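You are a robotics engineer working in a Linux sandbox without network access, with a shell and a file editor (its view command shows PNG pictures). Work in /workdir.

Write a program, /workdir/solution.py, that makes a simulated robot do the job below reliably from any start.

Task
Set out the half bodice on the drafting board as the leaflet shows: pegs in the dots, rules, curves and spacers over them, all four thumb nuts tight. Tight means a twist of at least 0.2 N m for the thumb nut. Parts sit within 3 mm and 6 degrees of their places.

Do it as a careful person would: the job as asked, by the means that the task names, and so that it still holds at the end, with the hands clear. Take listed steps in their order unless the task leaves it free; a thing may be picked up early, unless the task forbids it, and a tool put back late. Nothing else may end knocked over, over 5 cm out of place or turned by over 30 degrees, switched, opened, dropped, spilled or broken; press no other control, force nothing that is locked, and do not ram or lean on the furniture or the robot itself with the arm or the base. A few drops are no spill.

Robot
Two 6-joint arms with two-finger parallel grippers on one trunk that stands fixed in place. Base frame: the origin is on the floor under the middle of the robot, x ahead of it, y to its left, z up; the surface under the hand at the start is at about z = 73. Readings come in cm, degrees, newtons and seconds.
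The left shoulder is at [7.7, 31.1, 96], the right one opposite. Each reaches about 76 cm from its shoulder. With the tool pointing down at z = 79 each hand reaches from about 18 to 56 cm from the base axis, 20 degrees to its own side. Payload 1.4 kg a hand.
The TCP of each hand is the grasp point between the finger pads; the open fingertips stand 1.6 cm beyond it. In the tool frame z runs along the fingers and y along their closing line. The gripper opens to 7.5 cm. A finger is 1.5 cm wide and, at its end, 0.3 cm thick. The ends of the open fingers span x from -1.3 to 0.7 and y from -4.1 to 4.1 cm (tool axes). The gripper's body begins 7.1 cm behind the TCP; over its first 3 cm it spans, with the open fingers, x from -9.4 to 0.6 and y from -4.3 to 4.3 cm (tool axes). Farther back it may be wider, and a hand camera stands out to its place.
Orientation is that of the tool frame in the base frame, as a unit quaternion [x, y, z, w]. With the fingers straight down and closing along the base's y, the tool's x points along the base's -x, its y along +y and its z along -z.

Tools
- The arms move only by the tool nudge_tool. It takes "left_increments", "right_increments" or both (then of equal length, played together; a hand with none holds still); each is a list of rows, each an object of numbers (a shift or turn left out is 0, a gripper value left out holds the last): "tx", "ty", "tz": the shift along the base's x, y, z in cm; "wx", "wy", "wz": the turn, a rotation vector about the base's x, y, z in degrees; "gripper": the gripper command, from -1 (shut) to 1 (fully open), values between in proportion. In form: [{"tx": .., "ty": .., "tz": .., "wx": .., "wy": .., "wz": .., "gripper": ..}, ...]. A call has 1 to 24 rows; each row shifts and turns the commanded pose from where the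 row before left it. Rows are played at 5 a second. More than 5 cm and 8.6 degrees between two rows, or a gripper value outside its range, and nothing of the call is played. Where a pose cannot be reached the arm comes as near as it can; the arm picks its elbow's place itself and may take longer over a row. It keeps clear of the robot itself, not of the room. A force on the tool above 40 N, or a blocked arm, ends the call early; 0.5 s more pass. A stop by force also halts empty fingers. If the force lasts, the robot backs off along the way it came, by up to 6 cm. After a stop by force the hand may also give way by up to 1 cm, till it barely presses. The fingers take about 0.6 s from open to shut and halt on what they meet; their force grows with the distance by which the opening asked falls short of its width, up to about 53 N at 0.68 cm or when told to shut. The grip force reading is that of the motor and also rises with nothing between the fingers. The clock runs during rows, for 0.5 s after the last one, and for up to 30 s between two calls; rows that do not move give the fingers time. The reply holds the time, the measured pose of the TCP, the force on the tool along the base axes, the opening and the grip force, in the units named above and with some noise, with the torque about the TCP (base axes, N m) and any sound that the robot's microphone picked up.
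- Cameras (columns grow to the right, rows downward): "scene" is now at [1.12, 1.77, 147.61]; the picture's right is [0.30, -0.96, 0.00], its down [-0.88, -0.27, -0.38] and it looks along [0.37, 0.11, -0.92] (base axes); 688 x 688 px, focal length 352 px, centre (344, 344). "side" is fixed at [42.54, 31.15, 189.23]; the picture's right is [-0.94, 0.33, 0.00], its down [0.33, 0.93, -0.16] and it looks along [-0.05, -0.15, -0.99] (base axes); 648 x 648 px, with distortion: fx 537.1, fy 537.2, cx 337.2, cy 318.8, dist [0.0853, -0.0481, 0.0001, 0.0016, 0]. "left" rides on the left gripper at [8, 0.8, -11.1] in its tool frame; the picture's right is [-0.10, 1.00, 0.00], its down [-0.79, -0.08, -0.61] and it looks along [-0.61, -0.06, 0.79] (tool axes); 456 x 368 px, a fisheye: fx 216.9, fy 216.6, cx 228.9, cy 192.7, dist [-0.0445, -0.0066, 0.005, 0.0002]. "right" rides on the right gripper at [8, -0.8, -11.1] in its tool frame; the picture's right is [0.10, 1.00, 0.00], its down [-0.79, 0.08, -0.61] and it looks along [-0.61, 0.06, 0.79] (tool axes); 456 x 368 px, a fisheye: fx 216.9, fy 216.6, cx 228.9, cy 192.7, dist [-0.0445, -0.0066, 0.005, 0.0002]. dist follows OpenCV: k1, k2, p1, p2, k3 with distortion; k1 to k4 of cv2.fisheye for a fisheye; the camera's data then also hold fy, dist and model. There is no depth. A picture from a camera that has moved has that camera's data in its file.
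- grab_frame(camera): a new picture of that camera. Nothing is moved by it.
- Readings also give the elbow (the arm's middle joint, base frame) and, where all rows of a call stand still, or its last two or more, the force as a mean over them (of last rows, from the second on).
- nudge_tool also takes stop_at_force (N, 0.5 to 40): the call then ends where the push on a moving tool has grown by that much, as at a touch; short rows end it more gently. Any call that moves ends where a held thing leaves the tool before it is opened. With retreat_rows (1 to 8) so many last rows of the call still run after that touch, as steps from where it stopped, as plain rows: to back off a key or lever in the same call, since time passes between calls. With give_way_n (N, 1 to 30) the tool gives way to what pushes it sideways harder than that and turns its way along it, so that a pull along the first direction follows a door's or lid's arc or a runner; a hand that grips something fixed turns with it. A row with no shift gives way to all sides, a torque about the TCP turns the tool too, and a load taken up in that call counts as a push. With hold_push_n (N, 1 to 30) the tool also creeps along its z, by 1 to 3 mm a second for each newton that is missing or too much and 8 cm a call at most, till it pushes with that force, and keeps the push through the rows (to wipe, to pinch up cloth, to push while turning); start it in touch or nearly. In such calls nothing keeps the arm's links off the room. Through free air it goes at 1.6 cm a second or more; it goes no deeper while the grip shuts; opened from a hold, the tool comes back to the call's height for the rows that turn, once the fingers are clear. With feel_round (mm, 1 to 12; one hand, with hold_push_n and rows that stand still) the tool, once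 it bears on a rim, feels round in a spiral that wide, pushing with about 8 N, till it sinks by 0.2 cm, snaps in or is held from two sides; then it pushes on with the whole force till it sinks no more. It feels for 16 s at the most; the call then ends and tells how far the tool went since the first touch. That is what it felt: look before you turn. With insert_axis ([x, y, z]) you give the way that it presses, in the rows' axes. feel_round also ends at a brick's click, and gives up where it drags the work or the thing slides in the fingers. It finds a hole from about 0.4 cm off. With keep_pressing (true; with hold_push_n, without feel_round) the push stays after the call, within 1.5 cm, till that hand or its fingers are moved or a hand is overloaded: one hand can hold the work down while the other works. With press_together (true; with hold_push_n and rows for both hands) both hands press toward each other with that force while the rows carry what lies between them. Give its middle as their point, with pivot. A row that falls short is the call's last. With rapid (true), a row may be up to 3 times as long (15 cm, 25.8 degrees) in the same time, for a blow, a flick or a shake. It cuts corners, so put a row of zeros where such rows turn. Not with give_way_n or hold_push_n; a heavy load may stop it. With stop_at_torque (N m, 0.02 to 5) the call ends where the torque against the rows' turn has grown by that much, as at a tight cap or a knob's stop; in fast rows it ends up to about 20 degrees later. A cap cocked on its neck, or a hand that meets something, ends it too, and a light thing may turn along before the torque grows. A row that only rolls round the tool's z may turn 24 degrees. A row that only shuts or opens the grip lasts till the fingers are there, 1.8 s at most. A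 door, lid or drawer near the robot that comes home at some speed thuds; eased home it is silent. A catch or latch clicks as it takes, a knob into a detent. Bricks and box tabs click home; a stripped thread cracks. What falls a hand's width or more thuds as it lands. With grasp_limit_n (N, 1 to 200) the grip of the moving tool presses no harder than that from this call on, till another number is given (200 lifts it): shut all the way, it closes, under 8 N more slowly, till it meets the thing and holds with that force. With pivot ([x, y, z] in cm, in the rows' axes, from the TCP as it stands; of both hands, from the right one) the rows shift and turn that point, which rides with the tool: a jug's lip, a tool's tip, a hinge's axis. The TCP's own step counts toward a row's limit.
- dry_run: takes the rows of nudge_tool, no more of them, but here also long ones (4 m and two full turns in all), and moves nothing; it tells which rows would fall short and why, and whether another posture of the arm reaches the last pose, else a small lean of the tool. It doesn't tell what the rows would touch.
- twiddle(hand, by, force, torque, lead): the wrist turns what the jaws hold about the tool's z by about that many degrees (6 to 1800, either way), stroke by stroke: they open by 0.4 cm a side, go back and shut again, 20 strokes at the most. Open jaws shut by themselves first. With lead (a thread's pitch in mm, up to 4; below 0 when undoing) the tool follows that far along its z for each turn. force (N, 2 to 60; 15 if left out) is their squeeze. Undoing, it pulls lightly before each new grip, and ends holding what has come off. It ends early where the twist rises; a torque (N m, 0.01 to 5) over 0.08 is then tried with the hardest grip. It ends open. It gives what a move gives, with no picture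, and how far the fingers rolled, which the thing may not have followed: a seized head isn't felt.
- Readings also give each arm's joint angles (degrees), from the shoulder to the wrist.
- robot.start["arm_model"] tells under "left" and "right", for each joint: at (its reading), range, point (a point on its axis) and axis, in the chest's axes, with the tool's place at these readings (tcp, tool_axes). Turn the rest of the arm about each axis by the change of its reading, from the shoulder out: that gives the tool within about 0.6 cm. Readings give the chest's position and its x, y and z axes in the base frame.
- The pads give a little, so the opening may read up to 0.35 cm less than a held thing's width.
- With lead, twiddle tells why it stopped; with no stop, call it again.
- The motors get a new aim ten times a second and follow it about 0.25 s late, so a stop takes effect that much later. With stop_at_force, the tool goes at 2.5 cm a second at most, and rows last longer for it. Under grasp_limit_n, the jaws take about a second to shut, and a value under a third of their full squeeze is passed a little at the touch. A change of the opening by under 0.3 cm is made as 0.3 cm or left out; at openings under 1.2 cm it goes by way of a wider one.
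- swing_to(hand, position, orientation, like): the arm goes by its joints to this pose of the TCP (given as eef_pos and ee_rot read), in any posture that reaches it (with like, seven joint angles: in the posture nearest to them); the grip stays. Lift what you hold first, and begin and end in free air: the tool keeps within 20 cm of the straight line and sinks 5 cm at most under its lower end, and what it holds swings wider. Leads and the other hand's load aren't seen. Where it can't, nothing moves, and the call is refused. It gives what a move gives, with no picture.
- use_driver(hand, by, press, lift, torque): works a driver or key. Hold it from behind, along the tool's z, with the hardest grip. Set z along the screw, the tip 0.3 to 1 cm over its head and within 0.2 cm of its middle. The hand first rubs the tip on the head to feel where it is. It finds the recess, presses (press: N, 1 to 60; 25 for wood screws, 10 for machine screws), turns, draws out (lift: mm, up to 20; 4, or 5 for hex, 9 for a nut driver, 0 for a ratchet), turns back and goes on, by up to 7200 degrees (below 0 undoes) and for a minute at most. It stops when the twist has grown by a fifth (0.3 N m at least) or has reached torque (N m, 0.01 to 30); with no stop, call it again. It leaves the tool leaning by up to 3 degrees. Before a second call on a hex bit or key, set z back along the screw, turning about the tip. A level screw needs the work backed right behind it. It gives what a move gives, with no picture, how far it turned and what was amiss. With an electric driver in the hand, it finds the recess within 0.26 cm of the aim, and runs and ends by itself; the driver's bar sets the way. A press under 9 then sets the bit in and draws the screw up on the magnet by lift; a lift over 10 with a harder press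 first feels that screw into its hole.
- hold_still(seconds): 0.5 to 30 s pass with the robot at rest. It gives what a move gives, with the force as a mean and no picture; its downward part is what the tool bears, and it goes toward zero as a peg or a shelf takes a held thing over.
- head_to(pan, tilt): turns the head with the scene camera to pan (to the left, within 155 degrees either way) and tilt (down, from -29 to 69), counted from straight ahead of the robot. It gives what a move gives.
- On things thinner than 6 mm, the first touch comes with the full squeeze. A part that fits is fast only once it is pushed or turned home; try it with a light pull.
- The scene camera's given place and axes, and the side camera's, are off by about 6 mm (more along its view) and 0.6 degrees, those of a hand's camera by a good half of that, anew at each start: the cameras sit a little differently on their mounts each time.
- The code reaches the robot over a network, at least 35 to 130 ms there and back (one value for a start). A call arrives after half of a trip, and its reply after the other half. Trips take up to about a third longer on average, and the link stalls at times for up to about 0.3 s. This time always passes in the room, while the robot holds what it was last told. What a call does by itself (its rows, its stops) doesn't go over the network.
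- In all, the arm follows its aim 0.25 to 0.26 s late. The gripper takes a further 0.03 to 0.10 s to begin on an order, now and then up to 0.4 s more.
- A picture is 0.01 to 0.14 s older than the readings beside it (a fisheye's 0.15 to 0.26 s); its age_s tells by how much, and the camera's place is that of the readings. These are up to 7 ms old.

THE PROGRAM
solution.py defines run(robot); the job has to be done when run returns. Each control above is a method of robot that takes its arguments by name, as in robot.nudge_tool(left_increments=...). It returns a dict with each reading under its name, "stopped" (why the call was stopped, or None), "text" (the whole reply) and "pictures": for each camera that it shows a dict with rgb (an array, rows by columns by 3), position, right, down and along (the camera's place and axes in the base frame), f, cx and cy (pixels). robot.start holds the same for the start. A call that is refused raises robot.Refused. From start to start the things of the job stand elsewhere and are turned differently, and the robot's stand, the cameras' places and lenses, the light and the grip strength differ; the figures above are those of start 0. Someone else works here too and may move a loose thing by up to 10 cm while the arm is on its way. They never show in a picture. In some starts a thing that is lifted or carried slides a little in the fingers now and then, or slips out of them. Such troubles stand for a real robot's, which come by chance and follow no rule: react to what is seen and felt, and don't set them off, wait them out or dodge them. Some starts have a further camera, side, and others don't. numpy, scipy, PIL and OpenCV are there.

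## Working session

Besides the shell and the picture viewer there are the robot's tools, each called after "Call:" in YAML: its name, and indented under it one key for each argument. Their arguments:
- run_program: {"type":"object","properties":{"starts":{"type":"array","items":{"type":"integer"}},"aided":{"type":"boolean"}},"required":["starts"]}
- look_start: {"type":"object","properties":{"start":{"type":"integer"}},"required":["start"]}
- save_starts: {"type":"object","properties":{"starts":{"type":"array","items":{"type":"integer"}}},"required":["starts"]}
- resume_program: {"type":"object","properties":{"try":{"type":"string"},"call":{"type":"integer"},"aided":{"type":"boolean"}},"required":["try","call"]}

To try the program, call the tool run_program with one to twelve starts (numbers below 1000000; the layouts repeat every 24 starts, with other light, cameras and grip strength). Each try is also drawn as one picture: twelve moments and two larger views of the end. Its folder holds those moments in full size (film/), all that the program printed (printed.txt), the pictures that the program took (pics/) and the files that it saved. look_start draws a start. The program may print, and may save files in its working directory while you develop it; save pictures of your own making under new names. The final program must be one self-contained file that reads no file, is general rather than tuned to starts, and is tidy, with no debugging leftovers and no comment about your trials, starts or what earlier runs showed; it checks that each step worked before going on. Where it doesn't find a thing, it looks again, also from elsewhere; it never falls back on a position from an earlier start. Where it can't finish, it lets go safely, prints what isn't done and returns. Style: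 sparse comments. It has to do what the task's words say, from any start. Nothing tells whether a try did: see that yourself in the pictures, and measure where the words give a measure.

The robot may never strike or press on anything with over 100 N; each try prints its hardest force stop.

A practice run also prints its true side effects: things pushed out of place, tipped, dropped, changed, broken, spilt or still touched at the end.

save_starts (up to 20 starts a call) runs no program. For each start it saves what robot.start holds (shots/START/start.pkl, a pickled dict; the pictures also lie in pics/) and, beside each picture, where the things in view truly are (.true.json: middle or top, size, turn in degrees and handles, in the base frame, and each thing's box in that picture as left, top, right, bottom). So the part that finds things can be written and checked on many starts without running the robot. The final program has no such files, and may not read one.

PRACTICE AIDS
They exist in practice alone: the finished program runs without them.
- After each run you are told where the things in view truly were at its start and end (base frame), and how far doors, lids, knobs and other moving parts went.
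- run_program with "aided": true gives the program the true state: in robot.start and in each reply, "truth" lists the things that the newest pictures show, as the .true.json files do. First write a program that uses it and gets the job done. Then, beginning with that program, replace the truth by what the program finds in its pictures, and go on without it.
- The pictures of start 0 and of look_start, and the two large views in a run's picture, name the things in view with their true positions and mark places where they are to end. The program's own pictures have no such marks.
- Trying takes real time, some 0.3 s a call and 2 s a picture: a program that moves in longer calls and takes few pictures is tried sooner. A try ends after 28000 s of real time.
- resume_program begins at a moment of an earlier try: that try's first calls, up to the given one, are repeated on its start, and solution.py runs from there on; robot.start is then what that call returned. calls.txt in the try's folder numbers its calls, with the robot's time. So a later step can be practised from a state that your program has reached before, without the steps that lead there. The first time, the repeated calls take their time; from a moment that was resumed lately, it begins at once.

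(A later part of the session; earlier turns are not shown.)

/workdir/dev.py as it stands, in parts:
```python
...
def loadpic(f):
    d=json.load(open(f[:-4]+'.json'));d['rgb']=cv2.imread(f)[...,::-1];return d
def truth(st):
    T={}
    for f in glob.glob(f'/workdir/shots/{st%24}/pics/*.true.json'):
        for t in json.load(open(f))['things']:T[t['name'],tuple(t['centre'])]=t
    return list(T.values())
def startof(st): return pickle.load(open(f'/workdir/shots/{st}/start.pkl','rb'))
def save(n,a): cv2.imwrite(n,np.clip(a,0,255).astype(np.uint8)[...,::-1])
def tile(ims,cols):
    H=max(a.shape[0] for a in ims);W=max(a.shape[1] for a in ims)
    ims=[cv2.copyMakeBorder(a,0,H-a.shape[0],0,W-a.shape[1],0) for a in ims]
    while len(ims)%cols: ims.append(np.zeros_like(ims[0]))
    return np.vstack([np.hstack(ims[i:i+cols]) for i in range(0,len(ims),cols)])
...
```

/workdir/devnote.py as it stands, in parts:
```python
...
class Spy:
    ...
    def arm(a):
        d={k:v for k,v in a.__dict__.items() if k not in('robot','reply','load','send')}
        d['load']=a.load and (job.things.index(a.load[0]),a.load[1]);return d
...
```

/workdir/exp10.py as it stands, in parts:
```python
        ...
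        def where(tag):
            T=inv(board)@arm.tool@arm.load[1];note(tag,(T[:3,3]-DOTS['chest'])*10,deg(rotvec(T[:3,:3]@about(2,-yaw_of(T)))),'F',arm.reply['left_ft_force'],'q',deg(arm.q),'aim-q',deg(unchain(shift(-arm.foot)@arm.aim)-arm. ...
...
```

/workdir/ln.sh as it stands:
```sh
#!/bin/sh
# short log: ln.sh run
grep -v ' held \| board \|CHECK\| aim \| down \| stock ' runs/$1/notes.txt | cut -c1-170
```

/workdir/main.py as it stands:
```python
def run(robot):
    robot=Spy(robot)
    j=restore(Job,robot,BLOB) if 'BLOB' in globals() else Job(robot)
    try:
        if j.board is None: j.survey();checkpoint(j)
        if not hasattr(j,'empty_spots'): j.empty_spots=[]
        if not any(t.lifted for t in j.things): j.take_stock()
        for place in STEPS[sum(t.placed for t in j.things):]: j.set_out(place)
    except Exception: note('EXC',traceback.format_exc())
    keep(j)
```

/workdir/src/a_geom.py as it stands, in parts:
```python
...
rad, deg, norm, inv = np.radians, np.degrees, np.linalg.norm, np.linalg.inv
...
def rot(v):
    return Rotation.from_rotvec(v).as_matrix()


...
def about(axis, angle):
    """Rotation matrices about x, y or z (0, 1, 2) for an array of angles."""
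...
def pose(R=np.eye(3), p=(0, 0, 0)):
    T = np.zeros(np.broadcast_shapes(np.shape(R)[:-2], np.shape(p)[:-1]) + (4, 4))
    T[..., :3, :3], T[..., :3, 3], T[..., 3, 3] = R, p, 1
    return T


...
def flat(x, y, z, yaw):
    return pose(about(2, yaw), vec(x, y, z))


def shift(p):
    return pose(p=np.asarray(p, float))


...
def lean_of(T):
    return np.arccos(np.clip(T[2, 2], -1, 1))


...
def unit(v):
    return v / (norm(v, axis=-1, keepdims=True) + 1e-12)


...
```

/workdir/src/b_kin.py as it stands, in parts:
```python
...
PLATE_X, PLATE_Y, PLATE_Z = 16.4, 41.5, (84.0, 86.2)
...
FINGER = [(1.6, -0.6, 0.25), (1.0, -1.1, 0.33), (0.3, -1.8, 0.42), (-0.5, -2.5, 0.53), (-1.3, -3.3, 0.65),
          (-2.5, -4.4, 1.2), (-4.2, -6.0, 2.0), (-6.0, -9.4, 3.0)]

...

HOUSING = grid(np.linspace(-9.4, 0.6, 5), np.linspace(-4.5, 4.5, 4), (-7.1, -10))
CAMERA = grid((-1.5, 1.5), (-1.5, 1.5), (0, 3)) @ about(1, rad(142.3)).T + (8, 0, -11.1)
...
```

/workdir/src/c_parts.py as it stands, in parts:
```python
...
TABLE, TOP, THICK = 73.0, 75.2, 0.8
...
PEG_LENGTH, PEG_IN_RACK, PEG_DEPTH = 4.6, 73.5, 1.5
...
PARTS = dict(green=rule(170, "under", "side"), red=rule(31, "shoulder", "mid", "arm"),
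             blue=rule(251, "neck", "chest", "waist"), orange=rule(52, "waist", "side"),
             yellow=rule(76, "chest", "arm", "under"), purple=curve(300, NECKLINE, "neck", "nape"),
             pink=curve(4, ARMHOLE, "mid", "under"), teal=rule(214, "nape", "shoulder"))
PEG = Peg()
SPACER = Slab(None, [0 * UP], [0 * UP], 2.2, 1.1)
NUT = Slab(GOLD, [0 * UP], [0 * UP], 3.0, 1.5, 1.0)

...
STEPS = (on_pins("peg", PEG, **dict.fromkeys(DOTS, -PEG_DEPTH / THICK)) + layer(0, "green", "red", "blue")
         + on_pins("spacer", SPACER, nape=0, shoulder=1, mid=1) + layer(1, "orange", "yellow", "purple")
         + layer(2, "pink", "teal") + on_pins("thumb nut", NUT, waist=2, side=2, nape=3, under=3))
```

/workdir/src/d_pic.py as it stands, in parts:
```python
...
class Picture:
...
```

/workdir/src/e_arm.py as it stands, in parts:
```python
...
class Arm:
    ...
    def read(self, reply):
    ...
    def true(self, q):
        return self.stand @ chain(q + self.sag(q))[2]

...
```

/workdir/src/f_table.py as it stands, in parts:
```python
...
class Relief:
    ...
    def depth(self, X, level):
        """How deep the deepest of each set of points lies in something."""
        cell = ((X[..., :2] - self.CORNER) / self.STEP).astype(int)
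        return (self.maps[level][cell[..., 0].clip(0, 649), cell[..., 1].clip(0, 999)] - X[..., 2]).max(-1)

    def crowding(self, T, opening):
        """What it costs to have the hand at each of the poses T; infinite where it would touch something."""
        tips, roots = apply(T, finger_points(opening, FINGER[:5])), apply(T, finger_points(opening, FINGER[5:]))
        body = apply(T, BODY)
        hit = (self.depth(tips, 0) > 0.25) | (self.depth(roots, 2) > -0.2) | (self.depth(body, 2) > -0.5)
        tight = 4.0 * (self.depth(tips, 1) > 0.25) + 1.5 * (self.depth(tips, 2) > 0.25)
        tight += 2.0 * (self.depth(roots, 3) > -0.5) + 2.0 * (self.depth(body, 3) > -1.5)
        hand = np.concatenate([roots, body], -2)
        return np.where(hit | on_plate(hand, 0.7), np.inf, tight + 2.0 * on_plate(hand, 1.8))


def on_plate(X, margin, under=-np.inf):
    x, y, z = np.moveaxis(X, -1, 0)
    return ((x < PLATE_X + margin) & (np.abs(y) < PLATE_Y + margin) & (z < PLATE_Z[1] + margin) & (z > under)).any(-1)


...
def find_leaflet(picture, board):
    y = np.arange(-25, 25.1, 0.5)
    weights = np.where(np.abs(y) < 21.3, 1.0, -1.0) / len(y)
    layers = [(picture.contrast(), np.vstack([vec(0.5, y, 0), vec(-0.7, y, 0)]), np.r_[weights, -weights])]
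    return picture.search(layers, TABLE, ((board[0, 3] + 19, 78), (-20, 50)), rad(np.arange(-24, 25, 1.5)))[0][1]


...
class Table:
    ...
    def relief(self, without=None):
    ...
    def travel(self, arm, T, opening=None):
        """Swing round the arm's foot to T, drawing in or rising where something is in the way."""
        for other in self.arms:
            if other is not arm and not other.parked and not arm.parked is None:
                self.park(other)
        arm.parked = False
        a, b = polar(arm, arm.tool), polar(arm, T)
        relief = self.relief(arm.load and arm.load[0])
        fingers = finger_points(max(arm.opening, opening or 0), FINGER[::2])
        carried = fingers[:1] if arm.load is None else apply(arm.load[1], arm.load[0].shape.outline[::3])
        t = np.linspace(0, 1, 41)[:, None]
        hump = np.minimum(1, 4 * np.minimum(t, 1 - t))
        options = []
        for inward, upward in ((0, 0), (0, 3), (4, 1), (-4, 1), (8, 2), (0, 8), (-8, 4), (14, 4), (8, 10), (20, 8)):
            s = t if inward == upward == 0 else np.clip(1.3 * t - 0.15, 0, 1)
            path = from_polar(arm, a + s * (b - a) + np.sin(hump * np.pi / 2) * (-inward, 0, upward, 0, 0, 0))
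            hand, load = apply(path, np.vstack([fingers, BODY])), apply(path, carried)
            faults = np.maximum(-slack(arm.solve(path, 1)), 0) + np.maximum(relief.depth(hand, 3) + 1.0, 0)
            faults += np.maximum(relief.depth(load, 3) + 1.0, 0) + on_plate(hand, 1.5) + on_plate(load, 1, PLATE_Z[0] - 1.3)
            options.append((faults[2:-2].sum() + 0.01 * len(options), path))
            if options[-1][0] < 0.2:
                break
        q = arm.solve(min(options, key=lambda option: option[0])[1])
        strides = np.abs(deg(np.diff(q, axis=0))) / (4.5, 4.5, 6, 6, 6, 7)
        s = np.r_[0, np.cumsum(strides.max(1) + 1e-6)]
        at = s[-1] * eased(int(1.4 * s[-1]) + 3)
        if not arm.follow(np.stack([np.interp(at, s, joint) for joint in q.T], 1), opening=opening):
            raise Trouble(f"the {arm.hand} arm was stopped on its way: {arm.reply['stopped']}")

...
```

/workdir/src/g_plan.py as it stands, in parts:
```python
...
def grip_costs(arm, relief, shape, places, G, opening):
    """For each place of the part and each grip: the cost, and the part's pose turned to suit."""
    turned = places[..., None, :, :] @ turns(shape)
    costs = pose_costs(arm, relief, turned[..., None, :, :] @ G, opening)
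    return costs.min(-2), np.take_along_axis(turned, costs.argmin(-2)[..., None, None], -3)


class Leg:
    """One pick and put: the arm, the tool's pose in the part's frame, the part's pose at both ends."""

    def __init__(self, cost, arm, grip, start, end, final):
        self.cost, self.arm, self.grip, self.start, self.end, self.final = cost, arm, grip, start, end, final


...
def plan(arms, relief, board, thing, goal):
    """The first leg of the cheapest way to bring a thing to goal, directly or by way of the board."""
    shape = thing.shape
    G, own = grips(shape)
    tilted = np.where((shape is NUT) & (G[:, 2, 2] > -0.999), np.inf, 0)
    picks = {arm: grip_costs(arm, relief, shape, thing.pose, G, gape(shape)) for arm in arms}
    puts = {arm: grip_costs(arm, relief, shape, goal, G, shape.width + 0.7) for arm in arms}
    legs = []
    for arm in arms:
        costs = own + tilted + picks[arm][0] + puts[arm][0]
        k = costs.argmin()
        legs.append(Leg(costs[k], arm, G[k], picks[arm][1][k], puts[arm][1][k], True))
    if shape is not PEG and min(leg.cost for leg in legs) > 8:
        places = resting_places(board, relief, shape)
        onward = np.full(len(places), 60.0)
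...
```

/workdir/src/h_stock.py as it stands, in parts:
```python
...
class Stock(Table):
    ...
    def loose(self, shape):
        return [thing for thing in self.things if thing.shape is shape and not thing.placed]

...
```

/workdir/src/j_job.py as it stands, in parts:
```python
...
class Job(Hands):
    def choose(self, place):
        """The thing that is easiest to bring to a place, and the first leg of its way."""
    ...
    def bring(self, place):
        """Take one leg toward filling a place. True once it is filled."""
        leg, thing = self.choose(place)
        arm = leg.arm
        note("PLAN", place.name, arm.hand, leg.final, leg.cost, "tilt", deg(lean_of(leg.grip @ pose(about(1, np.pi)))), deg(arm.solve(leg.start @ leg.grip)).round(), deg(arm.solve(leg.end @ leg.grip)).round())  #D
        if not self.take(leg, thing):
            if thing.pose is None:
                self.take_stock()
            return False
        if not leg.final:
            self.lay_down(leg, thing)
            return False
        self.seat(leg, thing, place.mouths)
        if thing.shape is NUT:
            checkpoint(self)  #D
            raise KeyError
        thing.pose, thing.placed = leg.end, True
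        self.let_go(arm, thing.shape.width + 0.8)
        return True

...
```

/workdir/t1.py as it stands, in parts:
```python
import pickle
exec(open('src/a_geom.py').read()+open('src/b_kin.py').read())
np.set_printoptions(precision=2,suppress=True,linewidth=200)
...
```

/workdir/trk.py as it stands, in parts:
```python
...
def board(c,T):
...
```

View /workdir/v/a.png

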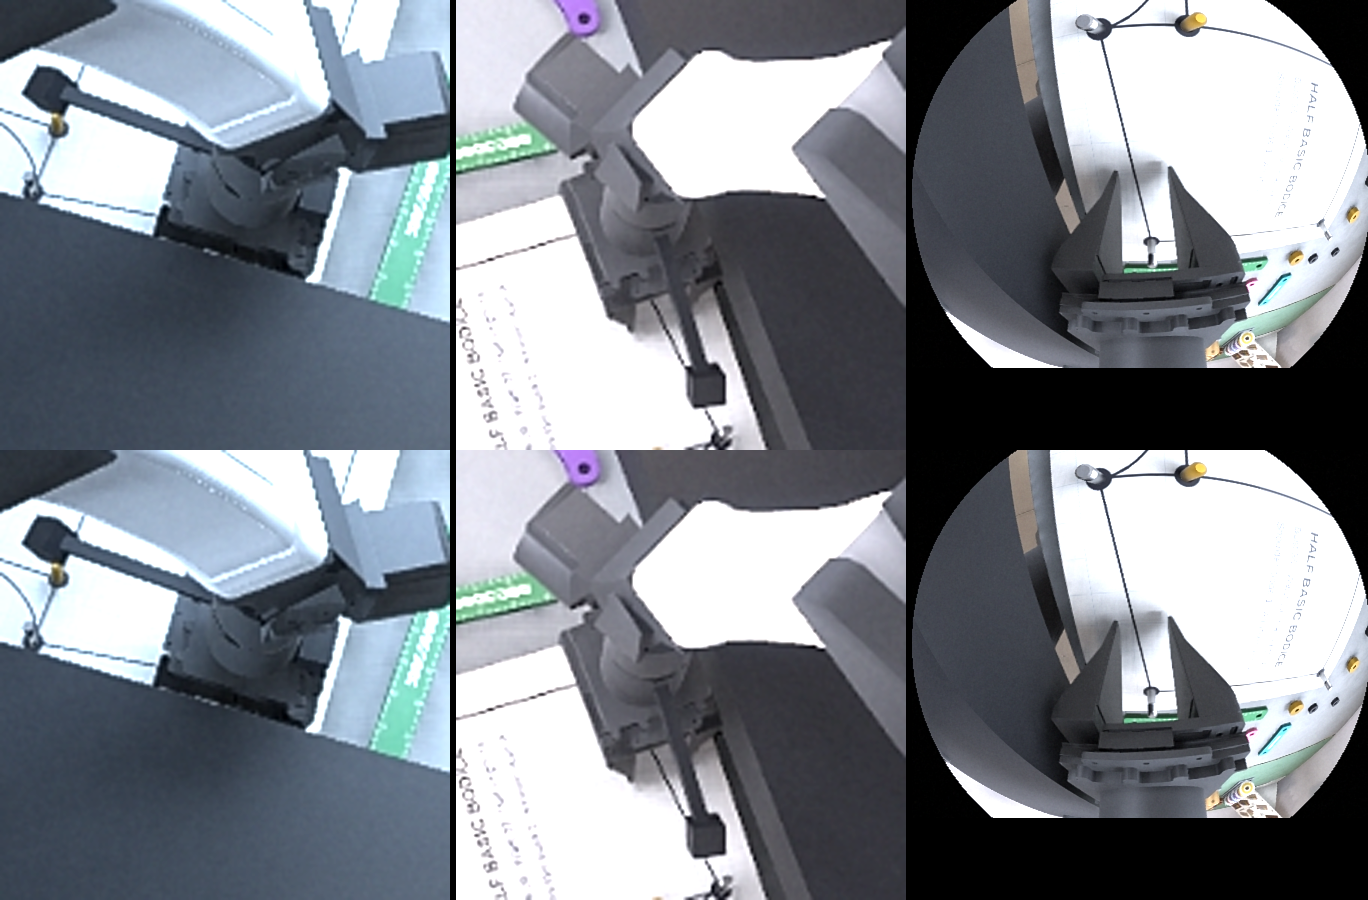

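```bash
cd /workdir; python3 - <<'E'
s=open('src/b_kin.py').read()
s=s.replace("(-2.5, -4.4, 1.2), (-4.2, -6.0, 2.0), (-6.0, -9.4, 3.0)]","(-2.5, -4.4, 1.1), (-4.2, -6.0, 1.7), (-7.0, -9.4, 2.5)]")
s=s.replace("np.linspace(-4.5, 4.5, 4)","np.linspace(-4.3, 4.3, 4)")
open('src/b_kin.py','w').write(s)
s=open('src/f_table.py').read()
s=s.replace("""        hand = np.concatenate([roots, body], -2)
        return np.where(hit | on_plate(hand, 0.7), np.inf, tight + 2.0 * on_plate(hand, 1.8))


def on_plate(X, margin, under=-np.inf):
    x, y, z = np.moveaxis(X, -1, 0)
    return ((x < PLATE_X + margin) & (np.abs(y) < PLATE_Y + margin) & (z < PLATE_Z[1] + margin) & (z > under)).any(-1)
""","""        room = off_plate(np.concatenate([roots, body], -2))
        return np.where(hit | (room < 0.3), np.inf, tight + 4 * np.maximum(1.8 - room, 0) ** 2)


def off_plate(X, under=-np.inf):
    \"\"\"How far each set of points keeps from the plate that the arms stand on.\"\"\"
    x, y, z = np.moveaxis(X, -1, 0)
    return np.where(z > under, np.max([x - PLATE_X, np.abs(y) - PLATE_Y, z - PLATE_Z[1]], 0), np.inf).min(-1)
""")
s=s.replace("""            faults += np.maximum(relief.depth(load, 3) + 1.0, 0) + on_plate(hand, 1.5) + on_plate(load, 1, PLATE_Z[0] - 1.3)
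""","""            faults += np.maximum(relief.depth(load, 3) + 1.0, 0)
            faults += np.maximum(1.2 - np.minimum(off_plate(hand), off_plate(load, PLATE_Z[0] - 1.3)), 0)
""")
open('src/f_table.py','w').write(s)
s=open('src/g_plan.py').read()
s=s.replace("""class Leg:""","""def put_costs(arm, relief, shape, goal, G):
    \"\"\"The same for the goal, where a rule may lean on its pins so that the hand clears the plate.\"\"\"
    leans = np.zeros(1) if shape.round else np.array([0, -4, 4, -7, 7])
    first, axis = shape.holes[0], unit(shape.holes[-1] - shape.holes[0])
    goals = goal @ shift(first) @ pose(rot(np.outer(rad(leans), axis))) @ shift(-first)
    costs, ends = grip_costs(arm, relief, shape, goals, G, shape.width + 0.7)
    costs += (leans[:, None] / 4) ** 2
    return costs.min(0), ends[costs.argmin(0), np.arange(len(G))]


class Leg:""")
s=s.replace("puts = {arm: grip_costs(arm, relief, shape, goal, G, shape.width + 0.7) for arm in arms}","puts = {arm: put_costs(arm, relief, shape, goal, G) for arm in arms}")
open('src/g_plan.py','w').write(s)
E
cat > an27.py <<'E'
# offline planner on the true layouts
from dev import *
import dev
class R: pass
def world(st):
    r=R();r.start=startof(st);j=Job(r);T=truth(st)
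    def P(t,z): return flat(t['centre'][0],t['centre'][1],z,rad(t['yaw']))
    j.board=P([t for t in T if 'board' in t['name']][0],TOP)
    p=Picture(r.start['pictures']['scene']);j.leaflet=j.board@flat(0,32,TABLE-TOP,np.pi/2)
    pegs=[t for t in T if 'peg' in t['name']];c=np.mean([t['centre'] for t in pegs],0)
    j.rack=flat(c[0],c[1],TABLE,rad(pegs[0]['yaw']))
    used=[]
    for th in j.things:
        c=[t for t in T if th.name in t['name'] and t not in used]
        if not c: continue
        t=c[0];used.append(t);th.pose=P(t,PEG_IN_RACK if th.shape is PEG else TABLE);th.t=t
    return j
if __name__=='__main__':
    j=world(0);print([t for t in truth(0) if 'curve' in t['name'] or 'rule' in t['name'] or 'nut' in t['name']]);print({n:deg(s.headings[[0,-1]]) for n,(s,_) in PARTS.items()})
E
python3 an27.py; ls tab.py; head -30 tab.py
```

```text
[{'name': 'blue centre line rule', 'centre': [34.4, 45.2, 73.4], 'size': [35.6, 2.6, 0.8], 'yaw': -3.0, 'tilt': 0, 'foot_top_z': [73.0, 73.8], 'box': [215, 37, 237, 205]}, {'name': 'red armhole line rule', 'centre': [27.7, 58.7, 73.4], 'size': [22.9, 2.6, 0.8], 'yaw': -7.0, 'tilt': 0, 'foot_top_z': [73.0, 73.8], 'box': [273, 33, 339, 158]}, {'name': 'green side seam rule', 'centre': [27.6, -11.7, 73.4], 'size': [20.6, 2.6, 0.8], 'yaw': -6.0, 'tilt': 0, 'foot_top_z': [73.0, 73.8], 'box': [6, 93, 53, 176]}, {'name': 'yellow chest line rule', 'centre': [29.1, 51.3, 73.4], 'size': [26.7, 2.6, 0.8], 'yaw': 178.0, 'tilt': 0, 'foot_top_z': [73.0, 73.8], 'box': [247, 31, 282, 170]}, {'name': 'orange waist line rule', 'centre': [42.0, 66.0, 73.4], 'size': [24.2, 2.6, 0.8], 'yaw': 8.0, 'tilt': 0, 'foot_top_z': [73.0, 73.8], 'box': [315, 110, 341, 204]}, {'name': 'purple neckline curve', 'centre': [21.8, -23.1, 73.4], 'size': [10.0, 11.3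, 0.8], 'yaw': -95.0, 'tilt': 0, 'foot_top_z': [73.0, 73.8], 'box': [-1, 110, 16, 152]}, {'name': 'teal shoulder rule', 'centre': [45.5, -26.1, 73.4], 'size': [13.1, 2.6, 0.8], 'yaw': -92.0, 'tilt': 0, 'foot_top_z': [73.0, 73.8], 'box': [21, 188, 40, 195]}, {'name': 'pink armhole curve', 'centre': [34.3, -23.6, 73.4], 'size': [12.6, 7.5, 0.8], 'yaw': -97.0, 'tilt': 0, 'foot_top_z': [73.0, 73.8], 'box': [7, 150, 33, 178]}]
{'green': array([8.13, 8.13]), 'red': array([0., 0.]), 'blue': array([0., 0.]), 'orange': array([-90., -90.]), 'yellow': array([-90., -90.]), 'purple': array([ -90.99, -178.65]), 'pink': array([ -0.58, -83.5 ]), 'teal': array([-75.96, -75.96])}
tab.py
import json,glob,pickle,collections
import numpy as np
D=collections.defaultdict(list)
for i in range(24):
    T={}
    for f in glob.glob(f'shots/{i}/pics/*.true.json'):
        for t in json.load(open(f))['things']:
            T[(t['name'],tuple(t['centre']))]=t
    for (n,c),t in T.items(): D[n].append((i,c,t['yaw'],t['size'],t['foot_top_z']))
    s=pickle.load(open(f'shots/{i}/start.pkl','rb'))
    print(i,list(s['pictures']),s['left_eef_pos'],s['right_eef_pos'],s['chest position'],s['head pan, tilt'],s['pictures']['scene']['position'],s['pictures']['scene']['f'],s['pictures']['left']['f'],s['pictures']['left']['rgb'].shape, s['pictures']['scene']['rgb'].shape)
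for n,v in D.items():
    print(n,len(v),set(tuple(x[3]) for x in v),set(tuple(x[4]) for x in v))
    if 'peg' in n:
        a=np.array([x[1] for x in v]);print(a.min(0),a.max(0), sorted(set(x[2] for x in v)));continue
    print('  ',' '.join(f"{x[0]}:({x[1][0]:.0f},{x[1][1]:.0f},{x[2]:.0f})" for x in v))
```

```bash
cd /workdir; cat > an27.py <<'E'
# offline planner on the true layouts
from dev import *
import dev
class R: pass
def true_pose(t,shape,z):
    T=flat(t['centre'][0],t['centre'][1],z,rad(t['yaw']))
    if shape is None or shape.round: return T
    if 'rule' in t['name']: T=T@flat(0,0,0,-shape.headings[0])
    return T@shift(-(shape.outline.min(0)+shape.outline.max(0))/2*('curve' in t['name']))
def world(st):
    r=R();r.start=startof(st);j=Job(r);T=truth(st)
    j.board=true_pose([t for t in T if 'board' in t['name']][0],None,TOP)
    j.leaflet=j.board@flat(0,32,TABLE-TOP,np.pi/2)
    pegs=[t for t in T if 'peg' in t['name']];c=np.mean([t['centre'] for t in pegs],0)
    j.rack=flat(c[0],c[1],TABLE,rad(pegs[0]['yaw']))
    j.leaflet=find_leaflet(Picture(r.start['pictures']['scene']),j.board)
    used=[]
    for th in j.things:
        c=[t for t in T if th.name in t['name'] and t not in used]
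        if not c: continue
        t=c[0];used.append(t);th.pose=true_pose(t,th.shape,PEG_IN_RACK if th.shape is PEG else TABLE)
    return j
if __name__=='__main__':
  for st in map(int,sys.argv[1:]):
    j=world(st);out=[];t0=time.process_time()
    for place in STEPS:
        s=''
        for k in range(4):
            try: leg,th=j.choose(place)
            except Trouble: s+='NONE' if any(t.pose is not None for t in j.loose(place.shape)) else '?';j.loose(place.shape)[0].placed=True;break
            s+='%s%.0f'%(leg.arm.hand[0],leg.cost);tilt=deg(lean_of(leg.grip@pose(about(1,np.pi))))
            if tilt>15:s+='t%.0f'%tilt
            if lean_of(leg.end)>.01:s+='L%.0f'%deg(lean_of(leg.end))
            th.pose=leg.end
            if leg.final: th.placed=True;th.pose=j.board@place.pose;break
            s+='>'
        out.append(place.name.split()[1][:3]+':'+s)
    print(st,'%.0fs'%(time.process_time()-t0),' '.join(out),flush=True)
E
(python3 an27.py 0 1 2 3 4 5 6 7 8 9 10 11 > v/p1.txt &  python3 an27.py 12 13 14 15 16 17 18 19 20 21 22 23 > v/p2.txt; wait); cat v/p1.txt v/p2.txt
```

```text
0 1s peg:l1 peg:l1 peg:l1 peg:l1 peg:l1 gre:l8L7 red:l2 blu:l1 spa:l3t28 spa:r7t20>l1 spa:? ora:l1 yel:l1 pur:r12t20>l1 pin:r3t20 tea:r7>l1 thu:? thu:? thu:? thu:?
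1 0s peg:l1t20 peg:l1t20 peg:l3t28 peg:l4t35 peg:l4t42 gre:r1 red:l1 blu:l2t20 spa:l2t28 spa:r2t28 spa:? ora:l4t20L4 yel:l1 pur:r8>l1 pin:r1 tea:r7>l1 thu:? thu:? thu:? thu:?
2 0s peg:l1t20 peg:l1t20 peg:l2t20 peg:l2t20 peg:? gre:r1 red:l2 blu:l1 spa:l1t20 spa:l2t20 spa:r4t35 ora:l1 yel:l1 pur:l5t28 pin:r2t20 tea:r7>l1 thu:? thu:? thu:? thu:?
3 0s peg:l1 peg:l1 peg:l1 peg:l1 peg:l1 gre:r4t28L4 red:l2 blu:l1 spa:l1 spa:l4t28 spa:? ora:l1 yel:l1 pur:r11t20>l1 pin:r1 tea:r6>l1 thu:? thu:? thu:? thu:?
4 0s peg:l1t20 peg:l1t20 peg:l2 peg:l2t20 peg:l1t20 gre:r1 red:l2 blu:l1 spa:l2t20 spa:r5t42 spa:? ora:l2 yel:l1 pur:r8>l1 pin:r2 tea:r8t20>l1 thu:? thu:? thu:? thu:?
5 0s peg:l2 peg:l2 peg:l2 peg:l3 peg:l3 gre:l1 red:l2 blu:l1 spa:l1t20 spa:l4t28 spa:? ora:l1 yel:l1 pur:r11t20>l1 pin:r2t20 tea:r7>l1 thu:? thu:? thu:? thu:?
6 0s peg:l1t20 peg:l1t20 peg:l2t20 peg:l2t20 peg:l1t20 gre:r1 red:l2 blu:l1 spa:l1t20 spa:l6t35 spa:? ora:l1 yel:l1 pur:r9>l2 pin:r2 tea:r7>l1 thu:? thu:? thu:? thu:?
7 0s peg:l1 peg:l1 peg:l1 peg:l1 peg:l2 gre:l1 red:l2 blu:l1 spa:l1 spa:l2t20 spa:? ora:l10t48 yel:l1 pur:r10>l1 pin:r4t28 tea:r7>l1 thu:? thu:? thu:? thu:?
8 1s peg:l1 peg:l1 peg:l1 peg:l2 peg:l4t20 gre:l6L7 red:l2 blu:l1 spa:l1 spa:l3t20 spa:? ora:l1 yel:l1 pur:r8>l1 pin:r2t20 tea:r7>l1 thu:? thu:? thu:? thu:?
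9 0s peg:l1t20 peg:l2t28 peg:l2 peg:l3t20 peg:l3 gre:r1 red:l2 blu:l1 spa:l1t20 spa:r4t42 spa:? ora:l1 yel:l1 pur:l7t35 pin:r2 tea:r8t20>l1 thu:? thu:? thu:? thu:?
10 1s peg:l1 peg:l2 peg:l2 peg:l2 peg:l3 gre:l4L4 red:l2 blu:l1 spa:l3t35 spa:NONE spa:? ora:l1 yel:l1 pur:r10>l1 pin:r2 tea:r7>l1 thu:? thu:? thu:? thu:?
11 0s peg:l1t20 peg:l1t20 peg:l2 peg:l2t20 peg:l2t20 gre:r1 red:l2 blu:l1 spa:l1t20 spa:l4t28 spa:? ora:l2 yel:l1 pur:l3 pin:r3t28 tea:r7>l1 thu:? thu:? thu:? thu:?
12 1s peg:l1 peg:l1 peg:l1 peg:l1 peg:l1 gre:l1 red:l2 blu:l1 spa:l1t20 spa:l3t20 spa:? ora:l1 yel:l1 pur:r11t20>l1 pin:r2t20 tea:r7>l1 thu:? thu:? thu:? thu:?
13 1s peg:l1t20 peg:l1t20 peg:l2t20 peg:l2 peg:l2t20 gre:l1 red:l2 blu:l1 spa:l1t20 spa:l8t35 spa:? ora:l1 yel:l1 pur:r8>l1 pin:r4t28 tea:r8t20>l1 thu:? thu:? thu:? thu:?
14 1s peg:l1 peg:l1 peg:l1 peg:l1 peg:l1 gre:r1 red:l2 blu:l1 spa:l5t42 spa:r8t35>l1 spa:? ora:l1 yel:l1 pur:r11t20>l1 pin:r3t20 tea:r7>l1 thu:? thu:? thu:? thu:?
15 1s peg:l2 peg:l3t35 peg:l3 peg:l4t20 peg:l4t35 gre:l9L7 red:l2 blu:l1 spa:l1 spa:l9t35 spa:? ora:l1 yel:l1 pur:r10t20>l1 pin:r9>l2 tea:r7>l1 thu:? thu:? thu:? thu:?
16 1s peg:l1 peg:l1 peg:l1 peg:l1 peg:l1 gre:r9t20L7 red:l1 blu:l1 spa:l4t35 spa:r3t28 spa:? ora:l1 yel:l1 pur:r9>l1 pin:r1 tea:r7>l1 thu:? thu:? thu:? thu:?
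17 0s peg:l1 peg:l1t20 peg:l1 peg:l2 peg:l2 gre:l4L4 red:l2 blu:l1 spa:l2t28 spa:r4t42 spa:? ora:l1 yel:l1 pur:r11t20>l1 pin:r3 tea:r7>l1 thu:? thu:? thu:? thu:?
18 0s peg:l1 peg:l1 peg:l1 peg:l1 peg:l1 gre:l6L7 red:l2 blu:l1 spa:l1t20 spa:l5t35 spa:? ora:l2 yel:l1 pur:r11t20>l1 pin:r3t20 tea:r7>l1 thu:? thu:? thu:? thu:?
19 1s peg:l1 peg:l1 peg:l1 peg:l1 peg:l1 gre:l1 red:l2 blu:l1 spa:l1 spa:l5t35 spa:? ora:l1 yel:l1 pur:r9>l1 pin:r2t20 tea:r7>l1 thu:? thu:? thu:? thu:?
20 1s peg:l1 peg:l1 peg:l1 peg:l1 peg:l1 gre:l3L4 red:l2 blu:l1 spa:l2 spa:l6t20 spa:? ora:l11t48 yel:l1 pur:r11t20>l1 pin:r4t28 tea:r7>l1 thu:? thu:? thu:? thu:?
21 0s peg:l1 peg:l1 peg:l1 peg:l2 peg:l2 gre:l1 red:l2 blu:l1 spa:l1 spa:l3 spa:? ora:l3t28 yel:l1 pur:l5 pin:r6t35 tea:r8>l1 thu:? thu:? thu:? thu:?
22 0s peg:l3t35 peg:l3t35 peg:l4t35 peg:l4t35 peg:l3t35 gre:r1 red:l2 blu:l1 spa:l2t28 spa:l4t35 spa:? ora:l1 yel:l1 pur:r8>l2 pin:NONE tea:r7>l1 thu:? thu:? thu:? thu:?
23 1s peg:l1t20 peg:l2 peg:l2 peg:l2 peg:l2 gre:r9>l3L4 red:l2 blu:l1 spa:l1t20 spa:l4t28 spa:? ora:l1 yel:l1 pur:r8>l1 pin:r1 tea:r6>l1 thu:? thu:? thu:? thu:?
```

```bash
cd /workdir; grep -rl "thumb nut" runs/*/pics shots/*/pics 2>/dev/null | head -3; python3 - <<'E'
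from dev import *
S=set()
for st in range(24):
    for t in truth(st):
        if 'nut' in t['name'] or 'spacer' in t['name']: S.add((t['name'],tuple(t['size']),tuple(t['foot_top_z'])))
print(S)
E
sed -i 's/NUT = Slab(GOLD, \[0 \* UP\], \[0 \* UP\], 3.0, 1.5, 1.0)/NUT = Slab(GOLD, [0 * UP], [0 * UP], 3.0, 1.5, 1.4)/' src/c_parts.py; sed -i 's/        thing.pose, thing.placed = leg.end, True/        thing.pose, thing.placed = self.board @ place.pose, True/' src/j_job.py; ./mk.sh devnote.py blob.py main.py
```

```text
{('black spacer', (2.2, 2.1, 0.8), (73.0, 73.8))}
```

Call:
resume_program:
  try: "020_start0"
  call: 271
  aided: true

```text
start 0: the program crashed; ended at 1522 s after 611 calls; force stops 0; side effects: none; picture: runs/022_start0/film.png
truly, at the start (base frame, cm): drafting board middle [31.7, 17.3, 75.9], turned -93.0 degrees; brass peg middle [52.7, 38.1, 75.8], turned 99.0 degrees; brass peg middle [53.3, 34.2, 75.8], turned 99.0 degrees; brass peg middle [53.9, 30.2, 75.8], turned 99.0 degrees; brass peg middle [54.5, 26.3, 75.8], turned 99.0 degrees; brass peg middle [55.1, 22.3, 75.8], turned 99.0 degrees; blue centre line rule middle [34.4, 45.2, 73.4], turned -3.0 degrees; red armhole line rule middle [27.7, 58.7, 73.4], turned -7.0 degrees; green side seam rule middle [27.6, -11.7, 73.4], turned -6.0 degrees; yellow chest line rule middle [29.1, 51.3, 73.4], turned 178.0 degrees; orange waist line rule middle [42.0, 66.0, 73.4], turned 8.0 degrees; purple neckline curve middle [21.8, -23.1, 73.4], turned -95.0 degrees; teal shoulder rule middle [45.5, -26.1, 73.4], turned -92.0 degrees; pink armhole curve middle [34.3, -23.6, 73.4], turned -97.0 degrees; black spacer middle [56.1, 1.0, 73.4], turned 151.0 degrees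; black spacer middle [58.7, -17.0, 73.4], turned 103.0 degrees
truly, at the end (base frame, cm): drafting board middle [31.7, 17.3, 75.9], turned -93.0 degrees; brass peg middle [43.7, 14.2, 76.0], turned 12.0 degrees; brass peg middle [25.5, 35.3, 76.0], turned 42.0 degrees; brass peg middle [25.1, 25.2, 76.0], turned 162.0 degrees; brass peg middle [24.6, 15.0, 76.0], turned 162.0 degrees; blue centre line rule middle [43.6, 12.9, 75.6], turned -93.0 degrees; red armhole line rule middle [25.1, 25.1, 75.6], turned -93.0 degrees; green side seam rule middle [20.3, 6.3, 75.6], turned -84.0 degrees; yellow chest line rule middle [31.7, 14.7, 76.4], turned 177.0 degrees; orange waist line rule middle [32.0, -3.2, 76.4], turned -3.0 degrees; purple neckline curve middle [40.1, 33.4, 76.4], turned -93.0 degrees; teal shoulder rule middle [30.6, 36.3, 77.2], turned -168.0 degrees; pink armhole curve middle [22.3, 20.3, 77.2], turned -92.0 degrees; black spacer middle [35.9, 37.5, 75.6], turned -172.0 degrees; black spacer middle [25.0, 25.3, 76.4], turned 171.0 degrees; black spacer middle [25.5, 35.3, 76.4], turned 135.0 degrees
Traceback (most recent call last):
  File "solution.py", line 1534, in run
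    keep(j)
    ~~~~^^^
  File "solution.py", line 1523, in keep
    checkpoint(job);pickle.dump(CKS,open('cks.pkl','wb'));pickle.dump((GRABS,NOTES),open('notes.pkl','wb'))
                    ~~~~~~~~~~~^^^^^^^^^^^^^^^^^^^^^^^^^^
_pickle.PicklingError: Can't pickle <class '<run_path>.Slab'>: import of module '<run_path>' failed
```

```bash
cd /workdir; ./ln.sh 022_start0 | grep -v sight | cut -c1-150; grep -c sight runs/022_start0/notes.txt; grep sight runs/022_start0/notes.txt | tail -22 | cut -c1-120
```

```text
c271 t0 PLAN the green part left True 7.67 tilt 0.00 [-57.  70.  47.  63.  -1. -49.] [-61.  34. 112.  37.   5.  26.]
c279 t519 grip green off [-0.91  0.77  0.3 ] width 2.49
c297 t546 dip 0.64 [ 1.23 -2.48  1.07 -0.27] [-1.0, 1.3, 1.5]
c303 t556 PLAN the red part left True 2.01 tilt 0.00 [43. 45. 99. 37. -3. 52.] [-33.  14. 146.  21.  -2.  62.]
c311 t572 grip red off [-0.7  -0.34  0.71] width 2.49
c327 t596 dip 0.55 [ 1.55 -1.03  1.17 -1.08  0.74 -1.1 ] [-1.9, 1.4, 1.6]
c332 t604 PLAN the blue part left True 1.02 tilt 0.00 [ 23.  40. 108.  33.  -3.  27.] [-32.  49.  84.  47.  -2.  63.]
c339 t616 grip blue off [-0.63  0.16  0.03] width 2.52
c352 t635 dip 0.82 [ 1.41 -0.97  1.83 -1.26  1.17 -0.88] [-3.2, 2.0, 1.6]
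c357 t643 PLAN the spacer at the nape point left True 2.48 tilt 28.00 [-31.  66.  57.  28.  -2.   0.] [ 14.  17. 144.  -8.   1.   7.]
c367 t657 grip spacer off [ 2.82 -1.16  1.16] width 1.98
c389 t691 dip 0.57 [1.93 0.21] [-1.9, -1.5, 2.9]
c394 t699 PLAN the spacer at the shoulder point right False 6.36 tilt 10.00 [16. 58. 71. 42. -2.  4.] [61. 41. 97. 32. -4. -8.]
c407 t724 grip spacer off [ 1.28 -0.47  0.55] width 2.01
c416 t740 PLAN the spacer at the shoulder point left True 0.66 tilt 0.00 [-53.  35. 110.  35.  -1.   2.] [ 19.  15. 141.  25.  -2. -26.]
c427 t769 grip spacer off [-1.66 -0.5   0.52] width 2.07
c442 t792 dip 0.62 [1.78 0.81] [-2.0, -0.9, 2.1]
c446 t798 PLAN the spacer at the mid point right True 2.47 tilt 28.00 [14. 59. 72. 22. -1.  1.] [70. 65. 50. 36. -7. -8.]
c458 t822 grip spacer off [ 0.8  -0.2   0.92] width 2.07
c491 t869 dip 1.46 [0.61 2.09] [0.3, 1.8, 3.1]
c494 t874 PLAN the orange part left True 1.49 tilt 10.00 [43. 67. 52. 53.  3. 37.] [-52.  44.  90.  40.  -9. -47.]
c510 t904 grip orange off [-0.6   1.46  0.3 ] width 2.49
c540 t951 dip 0.96 [ 1.68 -2.1   1.14 -1.84] [-2.5, 4.3, 1.6]
c543 t956 PLAN the yellow part left True 0.63 tilt 0.00 [ 36.  36. 115.  29.  -3.  40.] [-28.  31. 116.  34.  -2. -24.]
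c554 t974 grip yellow off [1.52 0.72 0.09] width 2.52
c599 t1038 dip 0.47 [ 0.99 -0.36 -0.21  0.43  3.65 -1.6 ] [-3.2, 0.9, 1.7]
c613 t1056 dip 0.40 [ 0.84 -0.38 -1.07  0.45  2.31 -1.47] [-1.3, 0.8, 1.3]
c626 t1072 dip 0.44 [ 2.89 -1.4   1.32 -0.73  4.84 -2.78] [-1.5, 1.2, 1.3]
c648 t1102 dip -0.06 [ 1.64 -0.51  0.18 -0.24  3.72 -2.41] [-4.6, 3.4, 8.6]
c659 t1115 dip 0.26 [ 0.45 -0.13 -1.87  1.23  1.18 -0.53] [-2.7, 2.4, 3.6]
c683 t1149 dip 0.52 [ 2.61 -1.69  1.35 -0.69  4.95 -2.79] [-2.4, 1.4, 1.9]
c696 t1165 dip 0.26 [ 2.63 -0.69 -0.34  0.44  2.25 -1.35] [-1.8, 1.5, 5.4]
c701 t1173 PLAN the purple part right False 11.79 tilt 20.00 [ -0.  36. 128.  37.  -8.  15.] [ 40.  59.  71.  62. -20.  52.]
c714 t1200 grip purple off [-1.73 -0.61  1.24] width 2.37
c722 t1214 PLAN the purple part left True 1.26 tilt 0.00 [-50.  38. 104.  38.  -1.  -9.] [ -3.  35. 109.  37.  -2.  38.]
c732 t1242 grip purple off [-2.01  0.48  0.34] width 2.34
c752 t1270 dip 0.49 [1.36 0.11 2.07 0.08] [-3.0, -0.1, 1.3]
c759 t1281 PLAN the pink part right True 2.72 tilt 20.00 [  8.  28. 131.  13. -19. -59.] [69. 59. 60. 42. -4. -3.]
c769 t1304 grip pink off [ 0.27 -1.74  1.  ] width 2.31
c789 t1332 dip 0.82 [0.96 2.79 1.51 3.4 ] [-2.3, -6.7, 0.8]
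c794 t1340 PLAN the teal part right False 6.99 tilt 0.00 [ 11.  47.  96.  39.  -3. -79.] [49. 49. 84. 48. -3. 35.]
c801 t1352 grip teal off [-0.38  0.44  0.96] width 2.49
c810 t1369 PLAN the teal part left True 0.74 tilt 0.00 [-44.  40. 100.  40.  -1. -54.] [ 13.  23. 126.  32.  -2.   3.]
c826 t1402 grip teal off [-0.08 -0.84  0.77] width 2.49
c838 t1420 dip 0.60 [3.44 0.69 3.17 0.46] [-2.3, -1.2, 1.9]
c849 t1434 dip 0.55 [3.39 0.84 2.21 0.38] [-1.5, 0.4, 2.5]
c852 t1438 PLAN the thumb nut at the waist point right True 0.94 tilt 0.00 [23. 57. 74. 50. -3.  1.] [33. 62. 55. 64. -3. 14.]
c861 t1464 PLAN the thumb nut at the waist point left True 2.65 tilt 0.00 [-16.  67.  54.  59.  -2. -94.] [-38.  64.  51.  65.  -1. -83.]
c868 t1482 PLAN the thumb nut at the waist point right False 7.59 tilt 20.00 [26. 69. 51. 42. -1.  4.] [ 55.  33. 114.  14.  -4.  -3.]
c875 t1502 PLAN the thumb nut at the waist point right False 16.09 tilt 48.00 [ 17.  76.  46.  13. -20. -18.] [ 50.  30. 138. -35.  -0.   1.]
c882 t1522 EXC Traceback (most recent call last):
  File "solution.py", line 1532, in run
    for place in STEPS[sum(t.placed for t in j.things):]: j.set_out(place)
                                                          ~~~~~~~~~^^^^^^^
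  File "solution.py", line 1469, in set_out
    if self.bring(place):
       ~~~~~~~~~~^^^^^^^
  File "solution.py", line 1448, in bring
    leg, thing = self.choose(place)
                 ~~~~~~~~~~~^^^^^^^
  File "solution.py", line 1443, in choose

50
c709 t1193 sight #709 purple 0.98 118 [0.01 0.01] moved [ 0.96 -0.1 ] -0.09
c712 t1196 sight #712 purple 1.00 120 [0.01 0.01] moved [-0.47 -0.01] 0.07
c728 t1236 sight #728 purple 0.98 92 [0.01 0.02] moved [ 1.02 -0.92] -0.05
c730 t1238 sight #730 purple 1.00 95 [0.01 0.01] moved [ 0.4 -0.3] 0.16
c765 t1297 sight #765 pink 0.95 110 [0.02 0.01] moved [ 1.23 -1.33] -0.42
c767 t1300 sight #767 pink 0.95 110 [0.02 0.01] moved [0.76 0.16] -0.02
c797 t1346 sight #797 teal 0.98 109 [0.01 0.02] moved [ 1.73 -2.96] -0.05
c799 t1348 sight #799 teal 0.94 104 [0.01 0.02] moved [-0.13  0.5 ] -0.07
c816 t1390 sight #816 teal 0.93 103 [0.01 0.02] moved [ 0.12 -1.41] 0.05
c818 t1392 sight #818 teal 0.92 102 [0.01 0.02] moved [0.79 0.44] 0.30
c821 t1395 sight #821 teal 0.90 100 [0.01 0.02] moved [ 0.08 -0.11] -0.13
c824 t1399 sight #824 teal 0.88 98 [0.01 0.02] moved [-0.36  0.09] 0.04
c858 t1455 sight #858 nut 0.42 25 [0.03 0.02] moved [-1.46 -2.42] 0.00
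c858 t1455 sight #858 nut 0.41 24 [0.02 0.03] moved [-2.2  -0.76] -0.00
c865 t1474 sight #865 nut 0.41 24 [0.02 0.03] moved [-0.62 -1.69] -0.00
c865 t1474 sight #865 nut 0.39 23 [0.03 0.03] moved [-0.1  -2.18] -0.00
c872 t1493 sight #872 nut 0.36 21 [0.03 0.03] moved [-4.54 -2.88] -0.00
c872 t1493 sight #872 nut 0.31 18 [0.03 0.03] moved [ 1.39 -0.23] -0.00
c879 t1513 sight #879 nut 0.19 11 [0.05 0.05] moved [ 3.86 -5.56] -0.00
c879 t1513 sight #879 nut 0.19 11 [0.05 0.04] moved [-0.16  0.2 ] -0.00
    raise Trouble(f"nothing for {place.name} is in sight and in reach")
<run_path>.Trouble: nothing for the thumb nut at the waist point is in sight and in reach
```

View /workdir/runs/022_start0/film.png

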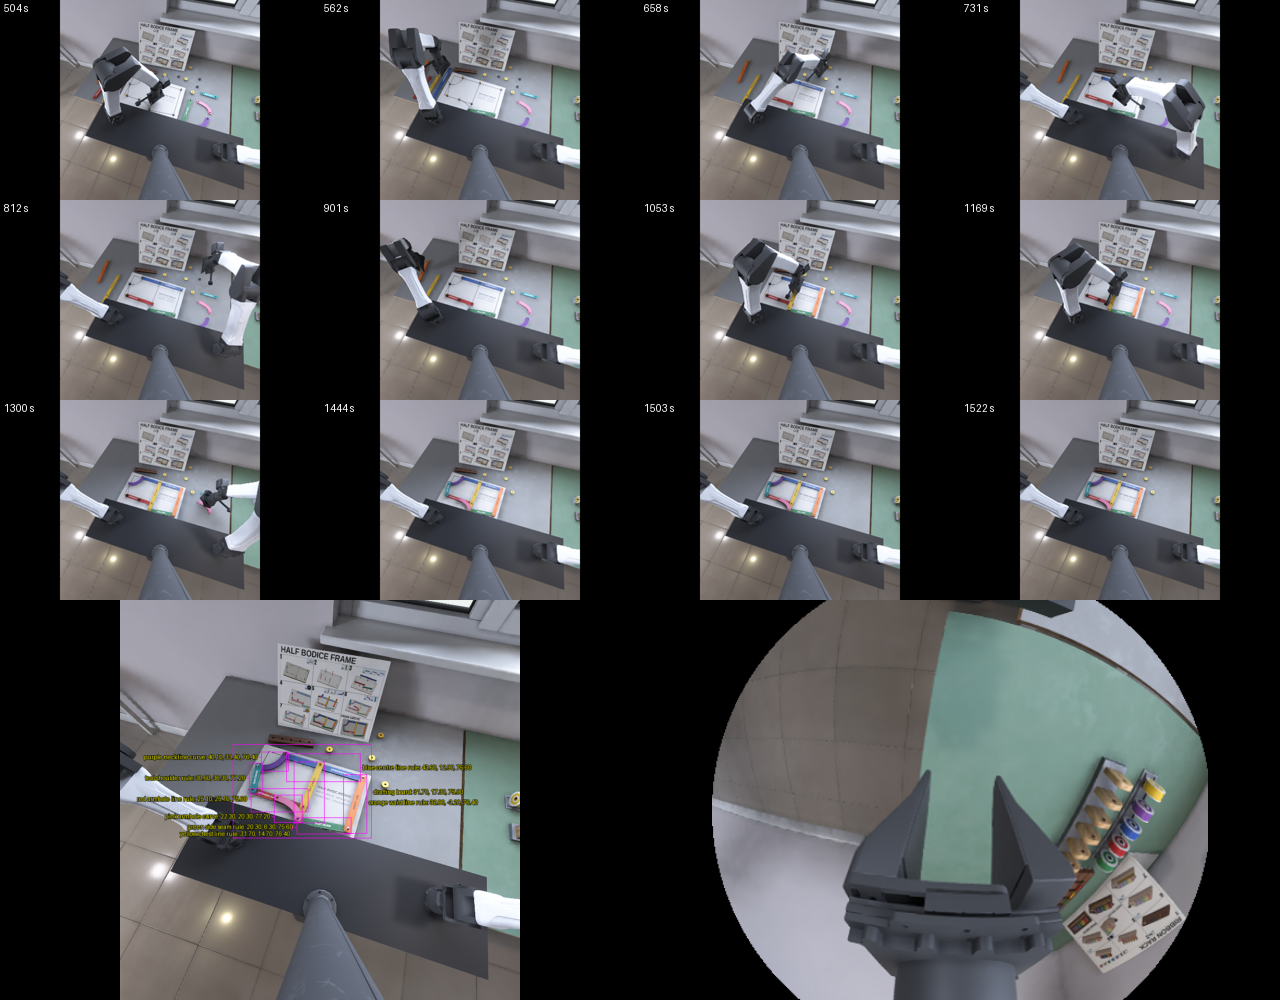

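```bash
cd /workdir; ls runs/022_start0/pics/*.png | tail -12; tail -3 runs/022_start0/calls.txt | cut -c1-300; python3 - <<'E'
from dev import *
F=sorted(glob.glob('runs/022_start0/pics/*.png'),key=lambda f:int(os.path.basename(f).split('_')[0]))
F=[f for f in F if 'scene' not in f][-4:];ims=[]
for f in F:
    im=loadpic(f)['rgb'];ims.append(cv2.resize(im[70:200,170:290],None,fx=3,fy=3,interpolation=cv2.INTER_CUBIC))
    t=f[:-4]+'.true.json'
    if os.path.exists(t): print([x for x in json.load(open(t))['things'] if 'nut' in x['name']])
save('v/a.png',tile(ims,4))
E
```

```text
runs/022_start0/pics/897_left.png
runs/022_start0/pics/903_left.png
runs/022_start0/pics/905_left.png
runs/022_start0/pics/908_left.png
runs/022_start0/pics/920_right.png
runs/022_start0/pics/923_scene.png
runs/022_start0/pics/927_left.png
runs/022_start0/pics/930_scene.png
runs/022_start0/pics/934_right.png
runs/022_start0/pics/937_scene.png
runs/022_start0/pics/941_right.png
runs/022_start0/pics/944_scene.png
880 1519.1 s nudge_tool
881 1522.1 s nudge_tool
882 1522.2 s grab_frame
```

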